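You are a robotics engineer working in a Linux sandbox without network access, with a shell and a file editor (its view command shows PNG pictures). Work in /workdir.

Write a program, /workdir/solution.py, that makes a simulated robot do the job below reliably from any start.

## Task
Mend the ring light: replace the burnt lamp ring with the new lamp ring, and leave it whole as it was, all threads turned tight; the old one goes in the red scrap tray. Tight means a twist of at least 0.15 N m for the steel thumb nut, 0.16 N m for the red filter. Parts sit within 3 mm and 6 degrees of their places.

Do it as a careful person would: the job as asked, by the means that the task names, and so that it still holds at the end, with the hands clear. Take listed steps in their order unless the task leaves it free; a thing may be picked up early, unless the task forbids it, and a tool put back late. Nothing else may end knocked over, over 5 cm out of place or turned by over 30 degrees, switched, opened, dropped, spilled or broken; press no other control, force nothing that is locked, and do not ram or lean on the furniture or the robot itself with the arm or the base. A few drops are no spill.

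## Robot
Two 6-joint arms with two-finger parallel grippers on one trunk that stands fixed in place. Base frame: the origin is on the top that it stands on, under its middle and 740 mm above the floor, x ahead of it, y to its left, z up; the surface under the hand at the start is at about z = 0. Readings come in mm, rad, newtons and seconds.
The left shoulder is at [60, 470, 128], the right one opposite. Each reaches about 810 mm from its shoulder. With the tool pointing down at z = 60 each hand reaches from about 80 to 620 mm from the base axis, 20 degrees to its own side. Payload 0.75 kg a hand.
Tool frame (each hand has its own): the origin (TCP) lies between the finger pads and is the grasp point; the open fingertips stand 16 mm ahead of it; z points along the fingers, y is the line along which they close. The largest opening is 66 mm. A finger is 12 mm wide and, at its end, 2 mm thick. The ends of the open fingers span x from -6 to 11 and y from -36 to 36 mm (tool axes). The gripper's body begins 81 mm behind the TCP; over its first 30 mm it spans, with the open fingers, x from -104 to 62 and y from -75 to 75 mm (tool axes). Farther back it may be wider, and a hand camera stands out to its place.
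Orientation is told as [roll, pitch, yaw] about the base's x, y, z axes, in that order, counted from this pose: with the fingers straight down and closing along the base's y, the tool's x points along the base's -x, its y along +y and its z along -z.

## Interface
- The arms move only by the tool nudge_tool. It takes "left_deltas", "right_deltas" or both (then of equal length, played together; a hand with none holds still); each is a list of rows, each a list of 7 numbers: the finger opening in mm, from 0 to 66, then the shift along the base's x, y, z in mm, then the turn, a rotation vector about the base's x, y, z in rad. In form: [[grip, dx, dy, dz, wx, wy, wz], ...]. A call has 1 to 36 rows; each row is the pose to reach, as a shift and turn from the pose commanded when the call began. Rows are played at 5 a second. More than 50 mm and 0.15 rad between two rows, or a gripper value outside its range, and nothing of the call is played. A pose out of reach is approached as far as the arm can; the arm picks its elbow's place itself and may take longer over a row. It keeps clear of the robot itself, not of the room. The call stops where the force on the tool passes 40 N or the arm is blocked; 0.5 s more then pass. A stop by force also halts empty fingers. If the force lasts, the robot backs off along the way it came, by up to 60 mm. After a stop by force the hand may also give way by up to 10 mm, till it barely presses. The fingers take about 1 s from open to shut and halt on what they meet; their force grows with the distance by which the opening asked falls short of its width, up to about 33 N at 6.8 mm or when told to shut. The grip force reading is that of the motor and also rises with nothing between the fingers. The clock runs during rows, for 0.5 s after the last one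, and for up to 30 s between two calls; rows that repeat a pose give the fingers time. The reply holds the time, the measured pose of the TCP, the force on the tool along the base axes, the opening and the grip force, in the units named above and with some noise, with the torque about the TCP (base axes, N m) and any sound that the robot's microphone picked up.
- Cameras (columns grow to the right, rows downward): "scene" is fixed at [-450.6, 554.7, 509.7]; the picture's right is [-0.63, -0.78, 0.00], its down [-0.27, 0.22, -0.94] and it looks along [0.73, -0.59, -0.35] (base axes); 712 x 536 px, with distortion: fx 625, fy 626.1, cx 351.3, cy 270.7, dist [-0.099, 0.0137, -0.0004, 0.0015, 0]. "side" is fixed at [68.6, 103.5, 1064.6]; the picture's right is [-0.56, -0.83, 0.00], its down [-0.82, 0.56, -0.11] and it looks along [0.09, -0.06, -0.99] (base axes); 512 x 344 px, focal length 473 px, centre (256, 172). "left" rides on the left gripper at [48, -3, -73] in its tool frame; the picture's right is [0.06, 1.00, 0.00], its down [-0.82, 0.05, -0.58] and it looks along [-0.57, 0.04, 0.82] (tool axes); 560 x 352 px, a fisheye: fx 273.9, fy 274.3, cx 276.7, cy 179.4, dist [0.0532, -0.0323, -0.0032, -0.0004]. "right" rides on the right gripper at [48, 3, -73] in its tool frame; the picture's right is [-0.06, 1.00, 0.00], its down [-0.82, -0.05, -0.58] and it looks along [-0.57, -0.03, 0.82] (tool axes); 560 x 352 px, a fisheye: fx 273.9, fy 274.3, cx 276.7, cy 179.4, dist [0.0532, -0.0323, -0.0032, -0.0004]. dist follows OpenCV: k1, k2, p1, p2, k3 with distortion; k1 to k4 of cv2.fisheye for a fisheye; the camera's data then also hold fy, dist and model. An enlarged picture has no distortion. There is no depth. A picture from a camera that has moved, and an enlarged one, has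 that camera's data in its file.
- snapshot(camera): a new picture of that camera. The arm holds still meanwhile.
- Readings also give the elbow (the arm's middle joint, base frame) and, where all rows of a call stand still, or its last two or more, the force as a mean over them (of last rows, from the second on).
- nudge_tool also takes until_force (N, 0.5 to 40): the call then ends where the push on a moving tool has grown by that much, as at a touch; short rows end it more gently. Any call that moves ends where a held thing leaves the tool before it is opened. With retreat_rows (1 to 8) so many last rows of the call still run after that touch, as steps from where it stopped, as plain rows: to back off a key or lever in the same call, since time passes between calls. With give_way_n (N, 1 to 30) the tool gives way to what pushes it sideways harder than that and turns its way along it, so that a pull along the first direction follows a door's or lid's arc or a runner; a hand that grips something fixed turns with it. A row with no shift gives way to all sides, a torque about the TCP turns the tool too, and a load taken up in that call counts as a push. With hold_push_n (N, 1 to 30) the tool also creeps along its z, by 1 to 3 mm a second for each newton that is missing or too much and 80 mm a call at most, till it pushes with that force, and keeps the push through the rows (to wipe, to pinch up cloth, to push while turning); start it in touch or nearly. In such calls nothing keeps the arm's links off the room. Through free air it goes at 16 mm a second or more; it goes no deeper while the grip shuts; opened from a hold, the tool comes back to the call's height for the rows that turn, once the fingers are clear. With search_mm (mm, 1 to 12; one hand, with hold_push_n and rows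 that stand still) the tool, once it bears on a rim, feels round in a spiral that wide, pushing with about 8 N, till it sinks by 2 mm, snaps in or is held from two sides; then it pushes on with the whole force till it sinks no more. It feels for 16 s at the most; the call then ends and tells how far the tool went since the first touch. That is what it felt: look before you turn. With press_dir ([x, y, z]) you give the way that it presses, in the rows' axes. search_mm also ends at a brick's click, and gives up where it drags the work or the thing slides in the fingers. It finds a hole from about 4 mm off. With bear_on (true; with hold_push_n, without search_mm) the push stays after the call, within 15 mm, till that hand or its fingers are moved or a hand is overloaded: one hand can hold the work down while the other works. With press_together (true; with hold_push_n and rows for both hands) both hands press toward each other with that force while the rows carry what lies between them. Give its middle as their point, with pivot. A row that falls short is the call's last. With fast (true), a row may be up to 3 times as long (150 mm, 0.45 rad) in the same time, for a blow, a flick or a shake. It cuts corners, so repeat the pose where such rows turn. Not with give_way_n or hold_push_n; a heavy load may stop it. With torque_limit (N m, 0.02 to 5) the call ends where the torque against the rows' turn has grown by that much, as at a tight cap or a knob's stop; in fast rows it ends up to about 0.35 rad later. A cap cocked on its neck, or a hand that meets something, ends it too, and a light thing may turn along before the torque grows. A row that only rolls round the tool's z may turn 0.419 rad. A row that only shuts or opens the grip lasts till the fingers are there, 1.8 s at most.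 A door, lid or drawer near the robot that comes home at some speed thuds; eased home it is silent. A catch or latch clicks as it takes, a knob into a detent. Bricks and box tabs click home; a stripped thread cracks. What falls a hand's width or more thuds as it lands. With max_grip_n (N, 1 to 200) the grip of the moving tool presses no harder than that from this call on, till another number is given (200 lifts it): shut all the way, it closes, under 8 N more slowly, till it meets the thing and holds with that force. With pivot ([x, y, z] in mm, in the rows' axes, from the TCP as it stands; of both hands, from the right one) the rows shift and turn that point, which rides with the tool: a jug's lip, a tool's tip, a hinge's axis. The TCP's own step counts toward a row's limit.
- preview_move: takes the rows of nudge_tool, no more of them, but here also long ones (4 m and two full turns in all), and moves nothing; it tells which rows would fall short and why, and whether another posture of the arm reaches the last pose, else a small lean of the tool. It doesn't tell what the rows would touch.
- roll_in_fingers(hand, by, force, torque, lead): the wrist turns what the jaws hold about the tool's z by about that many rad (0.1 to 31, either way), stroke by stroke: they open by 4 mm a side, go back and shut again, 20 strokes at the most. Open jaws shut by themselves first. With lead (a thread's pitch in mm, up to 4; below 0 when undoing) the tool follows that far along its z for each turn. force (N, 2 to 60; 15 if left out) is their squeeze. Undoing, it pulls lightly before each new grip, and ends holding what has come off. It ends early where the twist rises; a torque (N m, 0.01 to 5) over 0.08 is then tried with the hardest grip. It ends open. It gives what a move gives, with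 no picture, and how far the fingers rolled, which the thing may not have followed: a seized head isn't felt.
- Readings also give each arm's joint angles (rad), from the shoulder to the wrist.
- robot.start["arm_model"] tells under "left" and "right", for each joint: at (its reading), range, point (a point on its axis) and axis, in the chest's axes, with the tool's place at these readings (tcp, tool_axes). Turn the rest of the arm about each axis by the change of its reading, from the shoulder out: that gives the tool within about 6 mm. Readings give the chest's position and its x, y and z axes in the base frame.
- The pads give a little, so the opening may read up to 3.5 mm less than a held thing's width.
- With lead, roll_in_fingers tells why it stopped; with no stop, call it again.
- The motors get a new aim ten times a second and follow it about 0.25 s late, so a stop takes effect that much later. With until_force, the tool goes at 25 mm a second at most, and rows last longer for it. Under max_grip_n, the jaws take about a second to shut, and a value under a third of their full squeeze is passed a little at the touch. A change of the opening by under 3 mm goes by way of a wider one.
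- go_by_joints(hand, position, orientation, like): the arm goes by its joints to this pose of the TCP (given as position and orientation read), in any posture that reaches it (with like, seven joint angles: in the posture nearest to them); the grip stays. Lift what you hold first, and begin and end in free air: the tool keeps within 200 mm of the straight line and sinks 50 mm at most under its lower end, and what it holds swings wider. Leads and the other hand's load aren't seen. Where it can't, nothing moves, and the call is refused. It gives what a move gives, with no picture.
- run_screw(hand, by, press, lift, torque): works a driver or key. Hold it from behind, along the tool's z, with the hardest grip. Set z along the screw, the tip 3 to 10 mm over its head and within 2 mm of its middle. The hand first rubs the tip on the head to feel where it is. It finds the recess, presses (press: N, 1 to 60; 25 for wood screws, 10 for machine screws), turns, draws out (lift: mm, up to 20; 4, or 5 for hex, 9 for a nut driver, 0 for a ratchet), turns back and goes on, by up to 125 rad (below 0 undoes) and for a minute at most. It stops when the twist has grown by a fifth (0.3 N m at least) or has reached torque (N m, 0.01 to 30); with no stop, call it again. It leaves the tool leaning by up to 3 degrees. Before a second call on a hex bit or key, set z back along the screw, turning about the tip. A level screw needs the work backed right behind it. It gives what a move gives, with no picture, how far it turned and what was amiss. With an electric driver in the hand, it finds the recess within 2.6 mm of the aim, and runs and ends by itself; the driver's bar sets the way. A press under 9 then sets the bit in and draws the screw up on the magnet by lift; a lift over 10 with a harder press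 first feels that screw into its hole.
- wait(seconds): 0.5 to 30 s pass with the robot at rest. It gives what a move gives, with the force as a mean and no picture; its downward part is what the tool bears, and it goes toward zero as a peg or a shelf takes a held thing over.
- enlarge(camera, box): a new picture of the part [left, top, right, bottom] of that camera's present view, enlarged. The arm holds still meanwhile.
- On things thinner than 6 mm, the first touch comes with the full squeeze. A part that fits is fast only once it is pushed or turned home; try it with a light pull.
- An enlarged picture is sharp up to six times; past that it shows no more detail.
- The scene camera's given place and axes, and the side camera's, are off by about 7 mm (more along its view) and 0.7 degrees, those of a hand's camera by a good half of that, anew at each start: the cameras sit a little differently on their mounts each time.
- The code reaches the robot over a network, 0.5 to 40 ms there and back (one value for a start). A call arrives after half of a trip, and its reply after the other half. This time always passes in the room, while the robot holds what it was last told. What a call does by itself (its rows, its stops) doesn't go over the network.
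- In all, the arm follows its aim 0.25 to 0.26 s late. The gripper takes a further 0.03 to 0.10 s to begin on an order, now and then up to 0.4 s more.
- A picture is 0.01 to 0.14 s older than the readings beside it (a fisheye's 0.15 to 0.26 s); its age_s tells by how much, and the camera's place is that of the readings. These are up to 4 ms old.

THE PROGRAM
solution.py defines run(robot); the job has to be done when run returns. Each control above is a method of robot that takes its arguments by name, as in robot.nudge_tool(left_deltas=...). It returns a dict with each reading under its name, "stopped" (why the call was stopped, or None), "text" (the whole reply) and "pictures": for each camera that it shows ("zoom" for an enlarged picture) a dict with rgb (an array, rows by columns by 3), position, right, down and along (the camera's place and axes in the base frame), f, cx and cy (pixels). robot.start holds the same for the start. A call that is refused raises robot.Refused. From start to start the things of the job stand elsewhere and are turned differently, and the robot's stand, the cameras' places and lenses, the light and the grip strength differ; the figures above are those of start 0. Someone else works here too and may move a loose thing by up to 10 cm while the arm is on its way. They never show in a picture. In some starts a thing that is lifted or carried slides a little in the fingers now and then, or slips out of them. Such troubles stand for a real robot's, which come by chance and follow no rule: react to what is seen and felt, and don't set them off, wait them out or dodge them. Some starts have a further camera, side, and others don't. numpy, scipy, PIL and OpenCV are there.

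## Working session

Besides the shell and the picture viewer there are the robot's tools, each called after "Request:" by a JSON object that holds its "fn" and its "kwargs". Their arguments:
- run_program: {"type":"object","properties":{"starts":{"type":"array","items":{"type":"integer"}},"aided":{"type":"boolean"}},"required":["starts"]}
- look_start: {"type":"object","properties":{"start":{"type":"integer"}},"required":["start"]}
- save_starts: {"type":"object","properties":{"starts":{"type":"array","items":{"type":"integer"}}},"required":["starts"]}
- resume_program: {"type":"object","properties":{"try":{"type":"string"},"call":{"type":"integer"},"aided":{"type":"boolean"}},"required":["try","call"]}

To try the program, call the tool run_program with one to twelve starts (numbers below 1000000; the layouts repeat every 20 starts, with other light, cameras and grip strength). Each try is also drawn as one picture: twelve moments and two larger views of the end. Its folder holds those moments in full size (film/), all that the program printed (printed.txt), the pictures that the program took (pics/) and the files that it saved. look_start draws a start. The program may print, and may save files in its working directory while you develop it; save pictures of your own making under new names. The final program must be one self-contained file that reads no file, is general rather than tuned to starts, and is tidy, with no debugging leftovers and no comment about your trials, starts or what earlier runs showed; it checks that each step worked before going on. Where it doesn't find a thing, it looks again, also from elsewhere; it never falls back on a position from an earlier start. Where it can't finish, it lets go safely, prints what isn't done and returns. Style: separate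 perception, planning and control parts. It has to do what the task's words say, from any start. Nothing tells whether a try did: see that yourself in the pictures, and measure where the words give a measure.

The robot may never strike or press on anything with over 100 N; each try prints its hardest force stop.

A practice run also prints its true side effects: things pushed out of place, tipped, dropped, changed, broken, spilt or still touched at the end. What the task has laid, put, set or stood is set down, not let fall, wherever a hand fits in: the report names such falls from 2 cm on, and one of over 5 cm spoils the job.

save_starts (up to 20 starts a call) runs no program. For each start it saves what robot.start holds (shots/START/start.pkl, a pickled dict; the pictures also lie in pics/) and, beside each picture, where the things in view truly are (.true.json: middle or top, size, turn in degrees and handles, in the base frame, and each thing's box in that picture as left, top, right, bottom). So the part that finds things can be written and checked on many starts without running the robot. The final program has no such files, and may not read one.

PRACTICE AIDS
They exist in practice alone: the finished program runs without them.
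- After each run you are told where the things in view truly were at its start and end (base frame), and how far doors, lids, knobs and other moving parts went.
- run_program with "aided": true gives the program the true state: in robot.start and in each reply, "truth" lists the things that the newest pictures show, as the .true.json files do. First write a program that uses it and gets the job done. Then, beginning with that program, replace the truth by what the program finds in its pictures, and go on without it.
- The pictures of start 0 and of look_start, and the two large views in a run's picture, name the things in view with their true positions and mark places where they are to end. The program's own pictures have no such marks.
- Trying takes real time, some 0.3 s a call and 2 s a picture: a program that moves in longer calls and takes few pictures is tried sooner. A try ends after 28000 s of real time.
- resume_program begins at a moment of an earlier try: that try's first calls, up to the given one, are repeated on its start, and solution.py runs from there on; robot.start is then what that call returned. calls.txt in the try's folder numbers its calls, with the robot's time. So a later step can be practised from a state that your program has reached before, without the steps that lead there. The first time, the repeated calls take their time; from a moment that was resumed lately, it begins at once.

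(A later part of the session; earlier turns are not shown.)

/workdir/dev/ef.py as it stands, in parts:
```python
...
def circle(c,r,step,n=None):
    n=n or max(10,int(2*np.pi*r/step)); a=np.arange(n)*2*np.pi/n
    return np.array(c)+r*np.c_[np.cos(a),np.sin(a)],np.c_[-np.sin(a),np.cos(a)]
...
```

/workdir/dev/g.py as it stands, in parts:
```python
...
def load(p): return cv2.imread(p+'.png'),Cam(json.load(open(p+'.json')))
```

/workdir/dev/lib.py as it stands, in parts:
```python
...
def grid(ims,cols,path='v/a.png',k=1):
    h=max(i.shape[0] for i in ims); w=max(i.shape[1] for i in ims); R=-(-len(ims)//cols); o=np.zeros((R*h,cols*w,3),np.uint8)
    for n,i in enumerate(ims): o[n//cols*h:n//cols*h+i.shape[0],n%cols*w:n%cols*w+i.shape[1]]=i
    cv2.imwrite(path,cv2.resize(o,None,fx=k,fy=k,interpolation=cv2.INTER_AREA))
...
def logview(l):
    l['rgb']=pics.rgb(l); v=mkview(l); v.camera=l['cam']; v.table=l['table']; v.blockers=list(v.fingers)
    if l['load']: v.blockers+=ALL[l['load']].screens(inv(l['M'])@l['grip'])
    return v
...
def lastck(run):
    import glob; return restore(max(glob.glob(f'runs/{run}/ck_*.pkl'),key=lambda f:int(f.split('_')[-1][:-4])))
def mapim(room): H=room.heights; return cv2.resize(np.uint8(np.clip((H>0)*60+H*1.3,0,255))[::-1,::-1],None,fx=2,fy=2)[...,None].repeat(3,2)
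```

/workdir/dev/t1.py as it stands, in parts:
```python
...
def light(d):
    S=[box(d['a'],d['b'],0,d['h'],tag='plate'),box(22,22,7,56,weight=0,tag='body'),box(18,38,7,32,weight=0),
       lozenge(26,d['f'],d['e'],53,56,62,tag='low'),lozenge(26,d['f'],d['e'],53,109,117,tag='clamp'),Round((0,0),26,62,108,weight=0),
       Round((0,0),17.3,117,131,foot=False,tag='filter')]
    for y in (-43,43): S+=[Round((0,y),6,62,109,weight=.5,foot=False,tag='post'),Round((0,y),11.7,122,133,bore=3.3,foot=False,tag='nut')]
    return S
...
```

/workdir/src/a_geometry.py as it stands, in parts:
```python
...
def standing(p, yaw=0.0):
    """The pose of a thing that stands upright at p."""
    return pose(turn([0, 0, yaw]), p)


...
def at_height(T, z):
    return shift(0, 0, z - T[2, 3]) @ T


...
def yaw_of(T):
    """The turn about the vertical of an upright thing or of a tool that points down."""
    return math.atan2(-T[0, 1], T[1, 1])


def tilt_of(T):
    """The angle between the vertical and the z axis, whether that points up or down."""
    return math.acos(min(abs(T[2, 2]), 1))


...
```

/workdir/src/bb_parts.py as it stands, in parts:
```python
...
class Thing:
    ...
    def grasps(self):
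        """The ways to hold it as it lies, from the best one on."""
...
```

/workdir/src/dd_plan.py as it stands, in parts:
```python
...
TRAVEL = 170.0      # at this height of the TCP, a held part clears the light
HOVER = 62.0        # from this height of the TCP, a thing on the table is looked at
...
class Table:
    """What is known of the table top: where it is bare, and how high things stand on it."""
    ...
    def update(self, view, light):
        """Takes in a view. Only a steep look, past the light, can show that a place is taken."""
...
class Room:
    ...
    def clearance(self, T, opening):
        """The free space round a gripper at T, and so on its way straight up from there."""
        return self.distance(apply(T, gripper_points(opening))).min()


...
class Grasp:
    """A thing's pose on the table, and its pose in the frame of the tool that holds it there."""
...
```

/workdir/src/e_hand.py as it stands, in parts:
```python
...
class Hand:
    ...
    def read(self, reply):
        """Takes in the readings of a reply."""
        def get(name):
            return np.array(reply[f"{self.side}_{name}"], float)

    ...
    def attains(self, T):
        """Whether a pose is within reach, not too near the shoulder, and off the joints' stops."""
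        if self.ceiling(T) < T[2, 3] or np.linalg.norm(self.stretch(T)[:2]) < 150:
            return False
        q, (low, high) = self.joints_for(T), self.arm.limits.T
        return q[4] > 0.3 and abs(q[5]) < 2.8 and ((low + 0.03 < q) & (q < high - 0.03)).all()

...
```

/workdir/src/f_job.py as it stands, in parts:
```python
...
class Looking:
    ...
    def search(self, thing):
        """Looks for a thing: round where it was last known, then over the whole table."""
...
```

Request:
{"fn": "run_program", "kwargs": {"starts": [2,4,7,8,9,156], "aided": true}}

```text
start 2: the program ran to its end; ended at 347 s after 220 calls; force stops 0; side effects: none; picture: runs/038_start2/film.png
truly, at the start (base frame, mm): lamp ring middle [162.0, 93.0, 7.0], turned 175.0 degrees; reflector ring middle [310.0, 30.0, 82.0], turned -90.0 degrees; diffuser ring middle [310.0, 30.0, 93.0], turned -90.0 degrees; polariser ring middle [310.0, 30.0, 103.0], turned -90.0 degrees; lamp clamp middle [310.0, 30.0, 113.0], turned -90.0 degrees; steel thumb nut middle [310.0, 73.0, 125.0], turned -90.0 degrees; steel thumb nut middle [310.0, -13.0, 125.0], turned -90.0 degrees; red filter middle [310.0, 30.0, 124.0], turned -90.0 degrees; burnt lamp ring middle [310.0, 30.0, 69.0], turned -90.0 degrees; red scrap tray top [339.0, -130.0, 4.0], turned 67.0 degrees; scrap tray middle [339.0, -130.0, 14.0], turned 67.0 degrees; ring light leaflet middle [601.0, 69.0, 133.0], turned -95.0 degrees
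truly, at the end (base frame, mm): lamp ring middle [162.0, 93.0, 7.0], turned 175.0 degrees; reflector ring middle [310.0, 30.0, 82.0], turned -90.0 degrees; diffuser ring middle [310.0, 30.0, 93.0], turned -90.0 degrees; polariser ring middle [310.0, 30.0, 103.0], turned -90.0 degrees; lamp clamp middle [310.0, 30.0, 113.0], turned -90.0 degrees; steel thumb nut middle [310.0, 73.0, 125.0], turned -90.0 degrees; steel thumb nut middle [373.0, -34.0, 12.0], turned -89.0 degrees; red filter middle [310.0, 30.0, 124.0], turned -90.0 degrees; burnt lamp ring middle [310.0, 30.0, 69.0], turned -90.0 degrees; red scrap tray top [339.0, -130.0, 4.0], turned 67.0 degrees; scrap tray middle [339.0, -130.0, 14.0], turned 67.0 degrees; ring light leaflet middle [601.0, 69.0, 133.0], turned -95.0 degrees; notebook middle [600.0, 490.0, 7.0], turned -82.0 degrees
Amiss: the right thumb nut is not in the fingers.
dropped light 141 [([373.0, -34.0, 12.0], -89.0, 90)]
Amiss: the right thumb nut is not in the fingers.
Amiss: no hand can get at the right thumb nut.
Amiss: no hand can get at the right thumb nut.
Amiss: no hand can get at the right thumb nut.
Amiss: no hand can get at the right thumb nut.
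Amiss: no hand can get at the right thumb nut.
CRASH Trouble('this step failed again and again')

start 4: the program ran to its end; ended at 1548 s after 1398 calls; force stops 0; side effects: rl nut0 on the floor; picture: runs/038_start4/film.png
truly, at the start (base frame, mm): lamp ring middle [337.0, 149.0, 7.0], turned -112.0 degrees; reflector ring middle [260.0, 80.0, 82.0], turned -90.0 degrees; diffuser ring middle [260.0, 80.0, 93.0], turned -90.0 degrees; polariser ring middle [260.0, 80.0, 103.0], turned -90.0 degrees; lamp clamp middle [260.0, 80.0, 113.0], turned -90.0 degrees; steel thumb nut middle [260.0, 123.0, 125.0], turned -90.0 degrees; steel thumb nut middle [260.0, 37.0, 125.0], turned -90.0 degrees; red filter middle [260.0, 80.0, 124.0], turned -90.0 degrees; burnt lamp ring middle [260.0, 80.0, 69.0], turned -90.0 degrees; red scrap tray top [230.0, -220.0, 4.0], turned -90.0 degrees; ring light leaflet middle [507.0, 2.0, 133.0], turned -94.0 degrees; scrap tray middle [230.0, -220.0, 14.0], turned -90.0 degrees
truly, at the end (base frame, mm): lamp ring middle [337.0, 149.0, 7.0], turned -112.0 degrees; reflector ring middle [260.0, 80.0, 82.0], turned -90.0 degrees; diffuser ring middle [260.0, 80.0, 93.0], turned -90.0 degrees; polariser ring middle [260.0, 80.0, 103.0], turned -90.0 degrees; lamp clamp middle [260.0, 80.0, 113.0], turned -90.0 degrees; steel thumb nut middle [-549.0, -403.0, -728.0], turned 54.0 degrees; steel thumb nut middle [260.0, 37.0, 125.0], turned -90.0 degrees; red filter middle [260.0, 80.0, 124.0], turned -90.0 degrees; burnt lamp ring middle [260.0, 80.0, 69.0], turned -90.0 degrees; red scrap tray top [230.0, -220.0, 4.0], turned -90.0 degrees; ring light leaflet middle [507.0, 2.0, 133.0], turned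 -94.0 degrees; scrap tray middle [230.0, -220.0, 14.0], turned -90.0 degrees; pen pot middle [600.0, -420.0, 49.0], turned -90.0 degrees
dropped light 112 [([206.0, 136.0, 11.0], -103.0, 45)]
Amiss: the left thumb nut is not in the fingers.
recovered 247 [([316.0, 226.0, 8.0], -4.0, 0)]
dropped light 262 [([192.0, 89.0, 8.0], 19.0, 0)]
Amiss: the left thumb nut is not in the fingers.
recovered 334 [([315.0, 229.0, 8.0], 18.0, 0)]
dropped high 350 [([-325.0, -78.0, -727.0], 59.0, 72)]
Amiss: the left thumb nut is not in the fingers.
Amiss: the left thumb nut was not found.
Amiss: the left thumb nut was not found.
Amiss: the left thumb nut was not found.
Amiss: the left thumb nut was not found.
Amiss: the left thumb nut was not found.
CRASH Trouble('this step failed again and again')

start 7: the program ran to its end; ended at 684 s after 478 calls; force stops 0; side effects: none; picture: runs/038_start7/film.png
truly, at the start (base frame, mm): lamp ring middle [323.0, -118.0, 7.0], turned -15.0 degrees; reflector ring middle [360.0, 30.0, 82.0], turned -90.0 degrees; diffuser ring middle [360.0, 30.0, 93.0], turned -90.0 degrees; polariser ring middle [360.0, 30.0, 103.0], turned -90.0 degrees; lamp clamp middle [360.0, 30.0, 113.0], turned -90.0 degrees; steel thumb nut middle [360.0, 73.0, 125.0], turned -90.0 degrees; steel thumb nut middle [360.0, -13.0, 125.0], turned -90.0 degrees; red filter middle [360.0, 30.0, 124.0], turned -90.0 degrees; burnt lamp ring middle [360.0, 30.0, 69.0], turned -90.0 degrees; red scrap tray top [259.0, 2.0, 4.0], turned -87.0 degrees; scrap tray middle [259.0, 2.0, 14.0], turned -87.0 degrees; ring light leaflet middle [545.0, -26.0, 133.0], turned -103.0 degrees
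truly, at the end (base frame, mm): lamp ring middle [323.0, -118.0, 7.0], turned -15.0 degrees; reflector ring middle [360.0, 30.0, 82.0], turned -90.0 degrees; diffuser ring middle [360.0, 30.0, 93.0], turned -90.0 degrees; polariser ring middle [360.0, 30.0, 103.0], turned -90.0 degrees; lamp clamp middle [360.0, 30.0, 113.0], turned -90.0 degrees; steel thumb nut middle [421.0, 39.0, 12.0], turned 83.0 degrees; steel thumb nut middle [360.0, -13.0, 125.0], turned -90.0 degrees; red filter middle [360.0, 30.0, 124.0], turned -90.0 degrees; burnt lamp ring middle [360.0, 30.0, 69.0], turned -90.0 degrees; red scrap tray top [259.0, 2.0, 4.0], turned -87.0 degrees; ring light leaflet middle [545.0, -26.0, 133.0], turned -103.0 degrees; scrap tray middle [259.0, 2.0, 14.0], turned -87.0 degrees
dropped light 125 [([376.0, 114.0, 11.0], -44.0, 44)]
Amiss: the left thumb nut is not in the fingers.
recovered 201 [([290.0, 170.0, 8.0], 94.0, 0)]
dropped mast 216 [([41.0, 64.0, 8.0], 100.0, 0)]
Amiss: the left thumb nut is not in the fingers.
recovered 291 [([288.0, 170.0, 8.0], -88.0, 0)]
dropped high 306 [([398.0, 125.0, 12.0], -16.0, 90)]
Amiss: the left thumb nut is not in the fingers.
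recovered 384 [([289.0, 169.0, 8.0], -104.0, 0)]
dropped high 399 [([421.0, 39.0, 12.0], 83.0, 90)]
Amiss: the left thumb nut is not in the fingers.
Amiss: no hand can get at the left thumb nut.
Amiss: no hand can get at the left thumb nut.
Amiss: no hand can get at the left thumb nut.
Amiss: no hand can get at the left thumb nut.
Amiss: no hand can get at the left thumb nut.
CRASH Trouble('this step failed again and again')

start 8: the program ran to its end; ended at 850 s after 598 calls; force stops 0; side effects: none; picture: runs/038_start8/film.png
truly, at the start (base frame, mm): lamp ring middle [279.0, -201.0, 7.0], turned -133.0 degrees; reflector ring middle [360.0, -20.0, 82.0], turned -90.0 degrees; diffuser ring middle [360.0, -20.0, 93.0], turned -90.0 degrees; polariser ring middle [360.0, -20.0, 103.0], turned -90.0 degrees; lamp clamp middle [360.0, -20.0, 113.0], turned -90.0 degrees; steel thumb nut middle [360.0, 23.0, 125.0], turned -90.0 degrees; steel thumb nut middle [360.0, -63.0, 125.0], turned -90.0 degrees; red filter middle [360.0, -20.0, 124.0], turned -90.0 degrees; burnt lamp ring middle [360.0, -20.0, 69.0], turned -90.0 degrees; red scrap tray top [330.0, -320.0, 4.0], turned -90.0 degrees; scrap tray middle [330.0, -320.0, 14.0], turned -90.0 degrees; ring light leaflet middle [619.0, 15.0, 133.0], turned -94.0 degrees
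truly, at the end (base frame, mm): lamp ring middle [279.0, -201.0, 7.0], turned -133.0 degrees; reflector ring middle [360.0, -20.0, 82.0], turned -90.0 degrees; diffuser ring middle [360.0, -20.0, 93.0], turned -90.0 degrees; polariser ring middle [360.0, -20.0, 103.0], turned -90.0 degrees; lamp clamp middle [360.0, -20.0, 113.0], turned -90.0 degrees; steel thumb nut middle [387.0, 138.0, 8.0], turned 133.0 degrees; steel thumb nut middle [360.0, -63.0, 125.0], turned -90.0 degrees; red filter middle [360.0, -20.0, 124.0], turned -90.0 degrees; burnt lamp ring middle [360.0, -20.0, 69.0], turned -90.0 degrees; red scrap tray top [330.0, -320.0, 4.0], turned -90.0 degrees; ring light leaflet middle [619.0, 15.0, 133.0], turned -94.0 degrees; scrap tray middle [330.0, -320.0, 14.0], turned -90.0 degrees; notebook middle [650.0, 440.0, 7.0], turned -82.0 degrees
dropped light 140 [([358.0, 65.0, 11.0], 8.0, 44)]
Amiss: the left thumb nut is not in the fingers.
recovered 213 [([387.0, 137.0, 8.0], -95.0, 0)]
dropped mast 231 [([1.0, 90.0, 11.0], 144.0, 44)]
Amiss: the left thumb nut is not in the fingers.
recovered 307 [([386.0, 136.0, 8.0], 50.0, 0)]
dropped high 323 [([425.0, 37.0, 11.0], -29.0, 44)]
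Amiss: the left thumb nut is not in the fingers.
Amiss: the left thumb nut is not in the fingers.
recovered 474 [([386.0, 137.0, 8.0], 165.0, 0)]
dropped high 490 [([367.0, 269.0, 12.0], -85.0, 90)]
Amiss: the left thumb nut is not in the fingers.
recovered 598 [([387.0, 138.0, 8.0], 133.0, 0)]

start 9: the program ran to its end; ended at 794 s after 540 calls; force stops 0; side effects: none; picture: runs/038_start9/film.png
truly, at the start (base frame, mm): lamp ring middle [214.0, 16.0, 7.0], turned -73.0 degrees; reflector ring middle [360.0, 80.0, 82.0], turned -90.0 degrees; diffuser ring middle [360.0, 80.0, 93.0], turned -90.0 degrees; polariser ring middle [360.0, 80.0, 103.0], turned -90.0 degrees; lamp clamp middle [360.0, 80.0, 113.0], turned -90.0 degrees; steel thumb nut middle [360.0, 123.0, 125.0], turned -90.0 degrees; steel thumb nut middle [360.0, 37.0, 125.0], turned -90.0 degrees; red filter middle [360.0, 80.0, 124.0], turned -90.0 degrees; burnt lamp ring middle [360.0, 80.0, 69.0], turned -90.0 degrees; red scrap tray top [403.0, -71.0, 4.0], turned 27.0 degrees; scrap tray middle [403.0, -71.0, 14.0], turned 27.0 degrees; ring light leaflet middle [653.0, 151.0, 133.0], turned -86.0 degrees
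truly, at the end (base frame, mm): lamp ring middle [214.0, 16.0, 7.0], turned -73.0 degrees; reflector ring middle [360.0, 80.0, 82.0], turned -90.0 degrees; diffuser ring middle [360.0, 80.0, 93.0], turned -90.0 degrees; polariser ring middle [360.0, 80.0, 103.0], turned -90.0 degrees; lamp clamp middle [360.0, 80.0, 113.0], turned -90.0 degrees; steel thumb nut middle [360.0, 123.0, 125.0], turned -90.0 degrees; steel thumb nut middle [442.0, 220.0, 8.0], turned -106.0 degrees; red filter middle [360.0, 80.0, 124.0], turned -90.0 degrees; burnt lamp ring middle [360.0, 80.0, 69.0], turned -90.0 degrees; red scrap tray top [403.0, -71.0, 4.0], turned 27.0 degrees; ring light leaflet middle [653.0, 151.0, 133.0], turned -86.0 degrees; scrap tray middle [403.0, -71.0, 14.0], turned 27.0 degrees; notebook middle [650.0, 540.0, 7.0], turned -82.0 degrees
dropped light 112 [([368.0, 160.0, 8.0], -162.0, 0)]
Amiss: the right thumb nut is not in the fingers.
recovered 189 [([443.0, 218.0, 8.0], -94.0, 0)]
dropped far 205 [([535.0, 52.0, 8.0], -115.0, 0)]
Amiss: the right thumb nut is not in the fingers.
recovered 294 [([442.0, 217.0, 8.0], -143.0, 0)]
dropped high 310 [([279.0, 69.0, 11.0], -163.0, 44)]
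Amiss: the right thumb nut is not in the fingers.
recovered 387 [([442.0, 218.0, 8.0], -57.0, 0)]
dropped high 403 [([509.0, 425.0, 12.0], 61.0, 90)]
Amiss: the right thumb nut is not in the fingers.
recovered 540 [([442.0, 220.0, 8.0], -106.0, 0)]

start 156: the program ran to its end; ended at 925 s after 594 calls; force stops 0; side effects: none; picture: runs/038_start156/film.png
truly, at the start (base frame, mm): lamp ring middle [212.0, -101.0, 7.0], turned 22.0 degrees; reflector ring middle [260.0, 30.0, 82.0], turned -90.0 degrees; diffuser ring middle [260.0, 30.0, 93.0], turned -90.0 degrees; polariser ring middle [260.0, 30.0, 103.0], turned -90.0 degrees; lamp clamp middle [260.0, 30.0, 113.0], turned -90.0 degrees; steel thumb nut middle [260.0, 73.0, 125.0], turned -90.0 degrees; steel thumb nut middle [260.0, -13.0, 125.0], turned -90.0 degrees; red filter middle [260.0, 30.0, 124.0], turned -90.0 degrees; burnt lamp ring middle [260.0, 30.0, 69.0], turned -90.0 degrees; red scrap tray top [230.0, -270.0, 4.0], turned -90.0 degrees; ring light leaflet middle [465.0, 46.0, 133.0], turned -81.0 degrees; scrap tray middle [230.0, -270.0, 14.0], turned -90.0 degrees
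truly, at the end (base frame, mm): lamp ring middle [214.0, -107.0, 7.0], turned 25.0 degrees; reflector ring middle [260.0, 30.0, 82.0], turned -90.0 degrees; diffuser ring middle [260.0, 30.0, 93.0], turned -90.0 degrees; polariser ring middle [260.0, 30.0, 103.0], turned -90.0 degrees; lamp clamp middle [260.0, 30.0, 113.0], turned -90.0 degrees; steel thumb nut middle [260.0, 73.0, 125.0], turned -90.0 degrees; steel thumb nut middle [324.0, -112.0, 8.0], turned 92.0 degrees; red filter middle [260.0, 30.0, 124.0], turned -90.0 degrees; burnt lamp ring middle [260.0, 30.0, 69.0], turned -90.0 degrees; red scrap tray top [237.0, -267.0, 4.0], turned -91.0 degrees; scrap tray middle [237.0, -267.0, 14.0], turned -91.0 degrees; ring light leaflet middle [465.0, 46.0, 133.0], turned -81.0 degrees; notebook middle [550.0, 490.0, 7.0], turned -82.0 degrees
Amiss: the right thumb nut is not in the fingers.
dropped light 128 [([184.0, 43.0, 11.0], -25.0, 45)]
Amiss: the right thumb nut is not in the fingers.
recovered 241 [([325.0, -113.0, 8.0], -106.0, 0)]
dropped tray 256 [([217.0, -237.0, 12.0], -169.0, 0)]
Amiss: the right thumb nut is not in the fingers.
recovered 342 [([326.0, -113.0, 8.0], -148.0, 0)]
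dropped high 358 [([191.0, 103.0, 8.0], -79.0, 180)]
Amiss: the right thumb nut is not in the fingers.
Amiss: the right thumb nut is not in the fingers.
recovered 529 [([326.0, -114.0, 8.0], 100.0, 0)]
dropped high 546 [([159.0, -77.0, 8.0], 52.0, 0)]
Amiss: the right thumb nut is not in the fingers.
recovered 594 [([324.0, -112.0, 8.0], 92.0, 0)]
```

```bash
cd /workdir; grep -n "" runs/038_start2/log.txt | sed -n '/DROPPED/,$p' | grep -v "sight " | head -48 | cut -c1-150; cat dev/t74.py dev/t75.py | cut -c1-200
```

```text
118: 141  245  DROPPED at [370.8 -17.4   8. ] light
119: 142  245  ! check_grip the right thumb nut is not in the fingers
120: 142  245  > clear_hands
121: 144  249   push [-0.7 -0.3  2.1] [376.6 -20.4 167.9] yaw 153 w 13.8 F [9.7 9.5 3. ] tw -0.02
122: 144  249  > locate right thumb nut
123: 145  253   travel right [326.9 -13.3 170. ]/94 [ 1.5 -0.9 -0. ] 
125: 147  254   lift right thumb nut None  
126: 147  254   > search right thumb nut
127: 148  256    travel right [347.6 -68.2 250. ]/59 [-0.8 -1.3 -0.3] 
128: 150  256      ways [389. -28.] e71 t1.6 [392.  -30.7   0. ]/93
129: 151  256      ways [345. -12.] e0 t3.1 None
130: 152  256      ways [ 27. 318.] e0 t0.0 None
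131: 153  256      ways [417. -65.] e72 t1.6 [392.1 -30.6   0. ]/93
132: 154  256      ways [506.  -2.] e0 t0.0 None
133: 155  256      ways [266.  56.] e0 t0.0 None
134: 156  256      ways [165.  41.] e11 t0.8 [188.7  70.2   0. ]/12
135: 157  256      ways [299.  -1.] e10 t0.8 [292.4 -21.4   0. ]/12
136: 157  256    find right thumb nut [392.1 -30.6   0. ]/93 tilt 1.57 [([310.0, 73.0, 125.0], -90.0, 0), ([373.0, -34.0, 12.0], -89.0, 90)]
137: 158  262    travel right [367.7 -68.5 200. ]/57 [-1.7  0.7  3.7] 
138: 160  262      ways [392. -31.] e67 t1.6 [390.3 -30.1   0. ]/93
139: 160  262    find right thumb nut [390.3 -30.1   0. ]/93 tilt 1.57 [([310.0, 73.0, 125.0], -90.0, 0), ([373.0, -34.0, 12.0], -89.0, 90)]
140: 161  266    travel right [348.  -39.5 200. ]/11 [ 1.5 -0.   0.3] 
141: 163  266      ways [390. -30.] e75 t1.6 [392.9 -30.3   0. ]/93
142: 163  266    find right thumb nut [392.9 -30.3   0. ]/93 tilt 1.57 [([310.0, 73.0, 125.0], -90.0, 0), ([373.0, -34.0, 12.0], -89.0, 90)]
143: 164  271    travel right [402.3 -74.5 200. ]/103 [ 1.   0.5 -2. ] 
144: 166  271      ways [393. -30.] e72 t1.6 [391.9 -32.    0. ]/96
145: 166  271    find right thumb nut [391.9 -32.    0. ]/96 tilt 1.57 [([310.0, 73.0, 125.0], -90.0, 0), ([373.0, -34.0, 12.0], -89.0, 90)]
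146: 166  271  > fetch right right thumb nut
147: 167  275   travel right [367.5 -69.8 200. ]/57 [-0.  -0.1 -0.6] 
148: 169  275     ways [392. -32.] e65 t1.6 [393.6 -32.4   0. ]/92
149: 169  275   find right thumb nut [393.6 -32.4   0. ]/92 tilt 1.57 [([310.0, 73.0, 125.0], -90.0, 0), ([373.0, -34.0, 12.0], -89.0, 90)]
150: 170  278   travel right [347.8 -40.9 200. ]/11 [-0.5  0.1  0.5] 
151: 172  278     ways [394. -32.] e74 t1.6 [393.5 -29.4   0. ]/93
152: 172  278   find right thumb nut [393.5 -29.4   0. ]/93 tilt 1.57 [([310.0, 73.0, 125.0], -90.0, 0), ([373.0, -34.0, 12.0], -89.0, 90)]
153: 173  283   travel right [402.  -75.9 200. ]/103 [-1.2  0.2  0.3] 
154: 175  283     ways [394. -29.] e72 t1.6 [390.2 -31.    0. ]/96
155: 175  283   find right thumb nut [390.2 -31.    0. ]/96 tilt 1.57 [([310.0, 73.0, 125.0], -90.0, 0), ([373.0, -34.0, 12.0], -89.0, 90)]
156: 176  288   travel right [365.9 -68.9 200. ]/57 [ 1.6 -0.6 -0.9] 
157: 178  288     ways [390. -31.] e65 t1.6 [393.8 -31.8   0. ]/92
158: 178  288   find right thumb nut [393.8 -31.8   0. ]/92 tilt 1.57 [([310.0, 73.0, 125.0], -90.0, 0), ([373.0, -34.0, 12.0], -89.0, 90)]
159: 179  291   travel right [346.1 -40.  200. ]/12 [ 0.   0.4 -0.4] 
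160: 181  291     ways [394. -32.] e76 t1.6 [392.8 -30.3   0. ]/93
161: 181  291   find right thumb nut [392.8 -30.3   0. ]/93 tilt 1.57 [([310.0, 73.0, 125.0], -90.0, 0), ([373.0, -34.0, 12.0], -89.0, 90)]
162: 182  296   travel right [400.4 -74.8 200. ]/103 [-1.4  0.5  1.8] 
163: 184  296     ways [393. -30.] e74 t1.6 [391.1 -31.5   0. ]/96
164: 184  296   find right thumb nut [391.1 -31.5   0. ]/96 tilt 1.57 [([310.0, 73.0, 125.0], -90.0, 0), ([373.0, -34.0, 12.0], -89.0, 90)]
165: 184  296  ! fetch no hand can get at the right thumb nut
166: 184  296  > clear_hands
# coverage of grasps for a dropped nut
exec(open('/workdir/dev/lib.py').read())
import glob
ims=[]
for run in sys.argv[1:]:
    f=sorted(glob.glob(f'runs/{run}/ck_*.pkl'),key=lambda f:int(f.split('_')[-1][:-4]))[3]; j=restore(f); b=j.bench; nut=b.parts[5]; room=b.room(nut)
    print(j.hands[0].arm.hand_length,j.hands[0].arm.span,b.light[:3,3],[p.name for p in b.mounted])
    im=cv2.resize(mapim(room),None,fx=2,fy=2,interpolation=0); d=np.random.default_rng(0)
    P=[b.light[:3,3]+[x,y,0] for x in range(-110,111,11) for y in range(-121,122,11)]+[b.mast[:3,3]+[x,y,0] for x in range(-120,121,15) for y in range(-120,121,15)]
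    P+=[np.array([x,y,0.]) for x in range(-130,700,35) for y in range(-600,600,35)]
    for p in P:
        p[2]=b.level(p)
        if room.distance(p+UP*12)<7: continue
        nut.tilt=1.57; T=standing(p,d.uniform(0,6.3)); r=0
        for c in (False,True):
            nut.cornered=c; g=next((g for h in j.hands if (g:=plan_grasp(h,room,nut,T,0))),None)
            if g: r=1 if not c else 2 if g.grip[0,2]>-0.01 else 3; break
        c=((p[:2]-Table.CORNER)/3); cv2.circle(im,(int(4*(419.5-c[1])),int(4*(299.5-c[0]))),5,[(0,0,255),(0,200,0),(0,255,255),(255,200,0)][r],-1)
    ims.append(im)
grid(ims,1,path='v/%s.png'%sys.argv[1],k=.6)
# where does the nut search lose the true nut?
exec(open('/workdir/dev/lib.py').read())
import glob
ims=[]
for spec in sys.argv[1:]:
    run,a,z=spec.split(':'); a,z=int(a),int(z)
    L=pics.load('runs/'+run); cks=sorted(glob.glob(f'runs/{run}/ck_*.pkl'),key=lambda f:int(f.split('_')[-1][:-4]))
    j=restore([c for c in cks if int(c.split('_')[-1][:-4])<=a+8][-1]); b=j.bench; nut=[p for p in b.parts[5:7] if p not in b.mounted][0]; nut.place=None
    for l in L:
        if not(a<l['n']<z and l['model']=='fisheye'): continue
        tr=[t for t in l['truth'] if t['name']=='steel thumb nut' and t['centre'][2]<40]; cl=[t for t in l['truth'] if t['name']=='lamp clamp']
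        if not tr: continue
        p=np.array(tr[0]['centre'],float); 
        if cl: off=b.light[:3,3]-np.array(cl[0]['centre'])*[1,1,0]
        p=p+off; v=logview(l); b.table.update(v,b.light); b.room()
        Q=apply(inv(v.camera),[p]); S=propose_lumps(v,11.4); W=[s for s in S if j.nearest(s).spare_reach(s)>-80 and b.could_be(nut,s)]
        rk=lambda S:next((i for i,s in enumerate(S) if np.linalg.norm((s-p)[:2])<22),None)
        print(run[4:],l['n'],'seen',v.sees(Q)[0],'rank',rk(S),'wanted',rk(W),len(W),'open %.2f'%b.table.openness(p,22.8))
        if v.shows(Q)[0]:
            u=v.project(Q)[0]; im=cv2.getRectSubPix(v.rgb[...,::-1].copy(),(70,70),tuple(map(float,u))); im=cv2.resize(im,None,fx=2,fy=2); cv2.putText(im,'%s %d'%(run[9:],l['n']),(2,12),0,.4,(0,255,25
grid(ims,9)
```

```bash
cd /workdir; cat > dev/t79.py <<'EOF'
# why is there no grasp?
exec(open('/workdir/dev/lib.py').read())
ims=[]
for run in sys.argv[1:]:
    j=lastck(run); b=j.bench; nut=[p for p in b.parts[5:7] if p not in b.mounted][0]
    import re
    l=[x for x in open(f'runs/{run}/log.txt') if ' find ' in x and 'nut [' in x][-1]; m=re.search(r'nut \[([^\]]*)\]/(-?\d+) tilt ([\d.]+)',l)
    nut.place=standing(np.array(m[1].split(),float),math.radians(float(m[2]))); nut.tilt=float(m[3]); nut.cornered=True
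    for l in pics.load('runs/'+run)[-25:]:
        if l['model']=='fisheye': b.table.update(logview(l),b.light)
    room=b.room(nut); print(run,nut.place[:3,3]-b.light[:3,3])
    for g in nut.grasps():
        row=[]
        for yaw in range(0,360,15):
            G=Grasp(standing(nut.place[:3,3],math.radians(yaw)),g); c=room.clearance(G.tool,36.8)
            at=''.join(h.side[0] if h.attains(G.tool) and h.attains(at_height(G.tool,TRAVEL if tilt_of(g)>.15 else HOVER)) else h.side[0].upper() if h.attains(G.tool) and h.attains(at_height(G.tool,HOVER)) else '' for h in j.hands)
            if c>0: row.append('%d:%d%s'%(np.degrees(yaw_of(G.tool)),c,at))
        print('%.2f'%(tilt_of(g)*np.sign(g[0,2])),' '.join(row))
    im=cv2.resize(mapim(room),None,fx=2,fy=2,interpolation=0); c=((nut.place[:2,3]-Table.CORNER)/3); u=(int(4*(419.5-c[1])),int(4*(299.5-c[0]))); cv2.circle(im,u,15,(0,0,255),2); ims.append(im[max(0,u[1]-300):u[1]+300,u[0]-330:u[0]+330])
grid(ims,3,k=.7)
EOF
python3 dev/t79.py 038_start2 038_start7 037_start5
```

```text
038_start2 [ 66.46 -59.87   0.  ]
0.00 
0.30 -30:1r -14:5R 0:9R 14:4
0.45 0:7
0.60 
-0.45 165:2R 180:7 -165:4
-0.65 165:1R 180:9 -165:1
038_start7 [57.08 10.07  0.  ]
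0.00 
0.30 
0.45 
0.60 
-0.45 
-0.65 
037_start5 [-0.72 69.88  0.  ]
0.00 
0.30 
0.45 
0.60 90:4l 105:1l
-0.45 -90:1l
-0.65 -90:4l -75:1l
```

```bash
cd /workdir; grep -v "sight \|ways" runs/038_start8/log.txt | awk '$1>=340 && $1<=440' | cut -c1-175 | head -70
```

```text
 340  499    travel left [391.2  92.9 200. ]/-50 [-0.3  1.2 -2.4] 
 342  499    find left thumb nut [430.1  51.4   0. ]/136 tilt 0.79 [([425.0, 37.0, 11.0], -29.0, 44), ([360.0, -63.0, 125.0], -90.0, 0)]
 343  503    travel left [414.  113.2 200. ]/-96 [-0.1 -0.7  4.5] 
 345  503    find left thumb nut [427.6  47.8   0. ]/134 tilt 0.79 [([425.0, 37.0, 11.0], -29.0, 44), ([360.0, -63.0, 125.0], -90.0, 0)]
 346  508    travel left [367.1  73.9 200. ]/-4 [0.1 0.7 0.2] 
 348  508    find left thumb nut [428.3  50.9   0. ]/135 tilt 0.79 [([425.0, 37.0, 11.0], -29.0, 44), ([360.0, -63.0, 125.0], -90.0, 0)]
 348  508  > fetch left left thumb nut
 349  512   travel left [392.2  93.8 200. ]/-50 [-0.4 -0.4  0.6] 
 351  512   find left thumb nut [427.2  48.9   0. ]/135 tilt 0.79 [([425.0, 37.0, 11.0], -29.0, 44), ([360.0, -63.0, 125.0], -90.0, 0)]
 352  515   travel left [415.1 114.3 200. ]/-96 [ 0.  -0.2 -1.8] 
 354  515   find left thumb nut [427.2  48.6   0. ]/134 tilt 0.79 [([425.0, 37.0, 11.0], -29.0, 44), ([360.0, -63.0, 125.0], -90.0, 0)]
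 355  520   travel left [368.1  74.6 200. ]/-4 [-0.1  0.5 -0.1] 
 357  520   find left thumb nut [429.7  50.4   0. ]/135 tilt 0.79 [([425.0, 37.0, 11.0], -29.0, 44), ([360.0, -63.0, 125.0], -90.0, 0)]
 357  520   > pick_up left left thumb nut
 358  528    travel left [433.2  56.3  62. ]/-121 [2.8 0.7 2. ] lean 0.65
 361  529    find left thumb nut [429.  49.   0.]/133 tilt 0.79 [([425.0, 37.0, 11.0], -29.0, 44), ([360.0, -63.0, 125.0], -90.0, 0)]
 365  535    travel left [432.5  54.9  40.8]/-121 [1.4 0.5 0.8] lean 0.65
 367  535    find left thumb nut [429.9  49.    0. ]/134 tilt 0.79 [([425.0, 37.0, 11.0], -29.0, 44), ([360.0, -63.0, 125.0], -90.0, 0)]
 368  538    settle 1.2 True [-0.2 -0.5 -1.4]
 370  540    push [ 0.  -0.4  0.5] [434.   56.3  55. ] yaw -121 w 23.6 F [ 0.5 -0.5 -1.6] tw 0.03
 371  540    grip [  6.9 -52.6 156.1  -0.    2.1  -1.8] w 23.6 at [430.5  50.3  34.9] [([426.0, 38.0, 45.0], -28.0, 45), ([360.0, -63.0, 125.0], -90.0, 0)]
 371  540   > park left [left]
 372  546    travel left [374.1 123.  170. ]/-121 [-0.2 -0.2  1.9] lean 0.65
 374  551    travel left [393.5 155.9  62. ]/-121 [2.2 0.8 1.2] lean 0.65
 375  551    ! check_grip the left thumb nut is not in the fingers
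 375  551  > clear_hands
 377  555   push [ 0.8  0.1 -2.1] [390.6 154.9 172.1] yaw -121 w 14.2 F [ 0.6 -0.2 -0.1] tw -0.00
 377  555  > locate left thumb nut
 378  559   travel left [362.5  35.1 170. ]/-91 [ 1.5  1.6 -2.2] 
 380  560   lift left thumb nut None  
 380  560   > search left thumb nut
 381  564    travel left [359.6 186.8 250. ]/-45 [ 0.6 -2.5 -0.8] 
 390  564    find left thumb nut [410.2  99.2   0. ]/0 tilt 3.14 [([408.0, 90.0, 8.0], 63.0, 180), ([360.0, -63.0, 125.0], -90.0, 0)]
 391  570    travel left [380.1 132.6 200. ]/-48 [0.6 0.7 1.1] 
 393  570    find left thumb nut [412.5 101.6   0. ]/-0 tilt 3.14 [([408.0, 90.0, 8.0], 63.0, 180), ([360.0, -63.0, 125.0], -90.0, 0)]
 394  574    travel left [413.2 144.1 200. ]/-94 [-0.7  0.  -1.7] 
 396  574    find left thumb nut [411.5  99.4   0. ]/0 tilt 3.14 [([408.0, 90.0, 8.0], 63.0, 180), ([360.0, -63.0, 125.0], -90.0, 0)]
 397  579    travel left [365.2 100.9 200. ]/-2 [1.3 1.1 0.2] 
 399  579    find left thumb nut [413.2 102.1   0. ]/-0 tilt 3.14 [([408.0, 90.0, 8.0], 63.0, 180), ([360.0, -63.0, 125.0], -90.0, 0)]
 399  579  > fetch left left thumb nut
 399  579   > pick_up left left thumb nut
 400  587    travel left [408.9 109.7  62. ]/119 [3.3 0.4 1.9] lean 0.60
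 403  588    find left thumb nut [411.6 100.1   0. ]/0 tilt 3.14 [([408.0, 90.0, 8.0], 63.0, 180), ([360.0, -63.0, 125.0], -90.0, 0)]
 404  590    travel left [407.3 107.7  40.8]/119 [ 0.2 -1.2  0.4] lean 0.60
 406  590    find left thumb nut [413.5 100.9   0. ]/0 tilt 3.14 [([408.0, 90.0, 8.0], 63.0, 180), ([360.0, -63.0, 125.0], -90.0, 0)]
 407  592    settle 1.2 True [-0.4 -0.1 -1.9]
 409  595    push [-0.9 -0.6  2.2] [410.5 109.2  50.9] yaw 120 w 22.9 F [ 2.6 -1.1 -0.7] tw 0.03
 410  595    grip [44.5 -0.   0.   0.   4.7 -4.4] w 22.9 at [420.8  91.3  37.8] [([411.0, 91.0, 42.0], 63.0, 180), ([360.0, -63.0, 125.0], -90.0, 0)]
 410  595   > park left [left]
 412  604    travel left [365.1 149.8 170. ]/-1 [1.8 0.8 2.6] lean 0.78
 414  610    travel left [331.  150.1  62. ]/-1 [0.8 0.8 0.9] lean 0.78
 415  610    grip [44.5 -0.   0.   0.   4.7 -4.4] w 22.2 at [339.2 149.2  38.4] [([330.0, 137.0, 48.0], -81.0, 101), ([360.0, -63.0, 125.0], -90.0, 0)]
 417  613    push [ 0.7 -0.2  1.8] [330.3 150.3  26. ] yaw -1 w 22.2 F [-0.7  3.  -1.5] tw -0.03
 418  614    push [-0.   0.3 -0.4] [331.  149.8  26.1] yaw -1 w 22.2 F [ 0.4  0.2 -0.9] tw 0.06
 419  615    push [-0.6  1.6 -1.8] [331.6 148.6  25.6] yaw -1 w 22.2 F [-1.3  1.4  1.4] tw -0.01
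 420  617    push [-0.7  1.9 -3.7] [331.7 148.3  25.4] yaw -1 w 22.2 F [-1.3  2.   4. ] tw -0.01
 421  618    push [-1.6  2.3 -6. ] [332.4 148.   25.6] yaw -1 w 22.2 F [-0.8  2.2  7.1] tw -0.01
 421  618    touch True 3.0 [-0.8  2.2  7.1]
 423  620    push [-0.1  1.3  0.4] [332.4 146.7  61.6] yaw -1 w 33.5 F [ 0.4 -1.1 -1.3] tw 0.00
 425  620    find left thumb nut [339.7 149.9   0. ]/89 tilt 1.57 [([330.0, 137.0, 12.0], -92.0, 90), ([360.0, -63.0, 125.0], -90.0, 0)]
 425  620    lower_to [340. 150.   0.]/89 True
 425  620   > pick_up left left thumb nut
 426  627    travel left [348.4 149.8  62. ]/-1 [-0.2  0.4  1.5] lean 0.60
 429  628    find left thumb nut [336.1 149.6   0. ]/89 tilt 1.57 [([330.0, 137.0, 12.0], -92.0, 90), ([360.0, -63.0, 125.0], -90.0, 0)]
 430  630    travel left [344.8 149.5  40.8]/-1 [-1.3 -0.6 -0.2] lean 0.60
 432  630    find left thumb nut [335.8 150.2   0. ]/91 tilt 1.57 [([330.0, 137.0, 12.0], -92.0, 90), ([360.0, -63.0, 125.0], -90.0, 0)]
 433  632    settle 1.2 True [-0.2 -0.3  1.1]
 435  635    push [-0.8  0.3 -0. ] [345.4 150.3  52.4] yaw 1 w 22.1 F [ 3.7 -2.5 -0.1] tw -0.01
 436  635    grip [44.5 -0.   0.   0.   6.2 -1. ] w 22.1 at [325.5 150.1  42.7] [([330.0, 138.0, 47.0], -89.0, 90), ([360.0, -63.0, 125.0], -90.0, 0)]
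 436  635   > park left [left]
```

```bash
cd /workdir; python3 - <<'EOF'
import pickle
L=pickle.load(open('runs/038_start156/log.pkl','rb')); last={}
for l in L:
    for t in l['truth'] or []:
        if t['name'] in('scrap tray','lamp ring') and last.get(t['name'])!=t.get('centre'): last[t['name']]=t.get('centre'); print(l['n'],t['name'],t.get('centre'))
EOF
grep -v "sight \|ways" runs/038_start156/log.txt | awk '$1>=280 && $1<=312' | cut -c1-175 | head -50
```

```text
5 lamp ring [212.0, -101.0, 7.0]
5 scrap tray [230.0, -270.0, 14.0]
304 scrap tray [237.0, -267.0, 14.0]
546 lamp ring [214.0, -107.0, 7.0]
 281  461    find right thumb nut [ 214.2 -243.     4. ]/-0 tilt 0.00 [([260.0, 73.0, 125.0], -90.0, 0), ([217.0, -237.0, 12.0], -169.0, 0)]
 281  461  > fetch right right thumb nut
 282  465   travel right [ 189.9 -280.9  200. ]/57 [0.6 0.8 0.2] 
 284  465   find right thumb nut [ 214.4 -241.1    4. ]/-0 tilt 0.00 [([260.0, 73.0, 125.0], -90.0, 0), ([217.0, -237.0, 12.0], -169.0, 0)]
 285  468   travel right [ 170.1 -252.   200. ]/12 [ 1.3 -0.8  0.1] 
 287  468   find right thumb nut [ 215.7 -244.3    4. ]/-0 tilt 0.00 [([260.0, 73.0, 125.0], -90.0, 0), ([217.0, -237.0, 12.0], -169.0, 0)]
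 288  474   travel right [ 224.5 -286.8  200. ]/103 [-0.4 -0.6 -0.7] 
 290  474   find right thumb nut [ 214.3 -243.1    4. ]/-0 tilt 0.00 [([260.0, 73.0, 125.0], -90.0, 0), ([217.0, -237.0, 12.0], -169.0, 0)]
 290  474   > pick_up right right thumb nut
 291  478    travel right [ 215.7 -246.9   62. ]/111 [ 2.4 -1.7 -0.1] lean 0.45
 294  479    find right thumb nut [ 214.5 -242.7    4. ]/-0 tilt 0.00 [([260.0, 73.0, 125.0], -90.0, 0), ([217.0, -237.0, 12.0], -169.0, 0)]
 296  483    travel right [ 215.9 -246.5   40.8]/111 [-0.7  0.6  0.1] lean 0.45
 298  483    find right thumb nut [ 214.9 -242.1    4. ]/-0 tilt 0.00 [([260.0, 73.0, 125.0], -90.0, 0), ([217.0, -237.0, 12.0], -169.0, 0)]
 301  487    settle 1.2 False [-0.1 -0.8 -1.8]
 303  490    push [-1.1  3.1  1.2] [ 217.4 -248.1   61.4] yaw 111 w 22.4 F [ 0.6 -0.4  0.2] tw 0.03
 304  490    grip [  -0.    40.  -174.6   -0.     1.6   -2.7] w 22.4 at [ 216.1 -244.4   39.6] [([260.0, 73.0, 125.0], -90.0, 0), ([219.0, -240.0, 45.0], -174.0, 0)]
 304  490   > park right [right]
 305  496    travel right [319.3 -80.9 170. ]/91 [-0.7  2.7  3.9] lean 0.45
 307  500    travel right [ 320.1 -124.1   62. ]/91 [ 2.4 -0.7  0.6] lean 0.45
 308  500    grip [  -0.    40.  -174.6   -0.     1.6   -2.7] w 22.4 at [ 317.6 -119.3   39.7] [([260.0, 73.0, 125.0], -90.0, 0), ([323.0, -116.0, 47.0], 167.0, 0)]
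 310  503    push [-0.1  0.2  0.6] [ 320.2 -124.3   26.1] yaw 91 w 22.4 F [ 0.4  0.8 -1.6] tw 0.04
 311  504    push [0.1 1.2 0.9] [ 320.  -125.3   23.8] yaw 91 w 22.4 F [ 1.2  0.9 -1.2] tw -0.03
 312  505    push [0.5 0.4 0.2] [ 319.6 -124.5   22.5] yaw 91 w 22.4 F [0.4 0.2 0.2] tw 0.07
```

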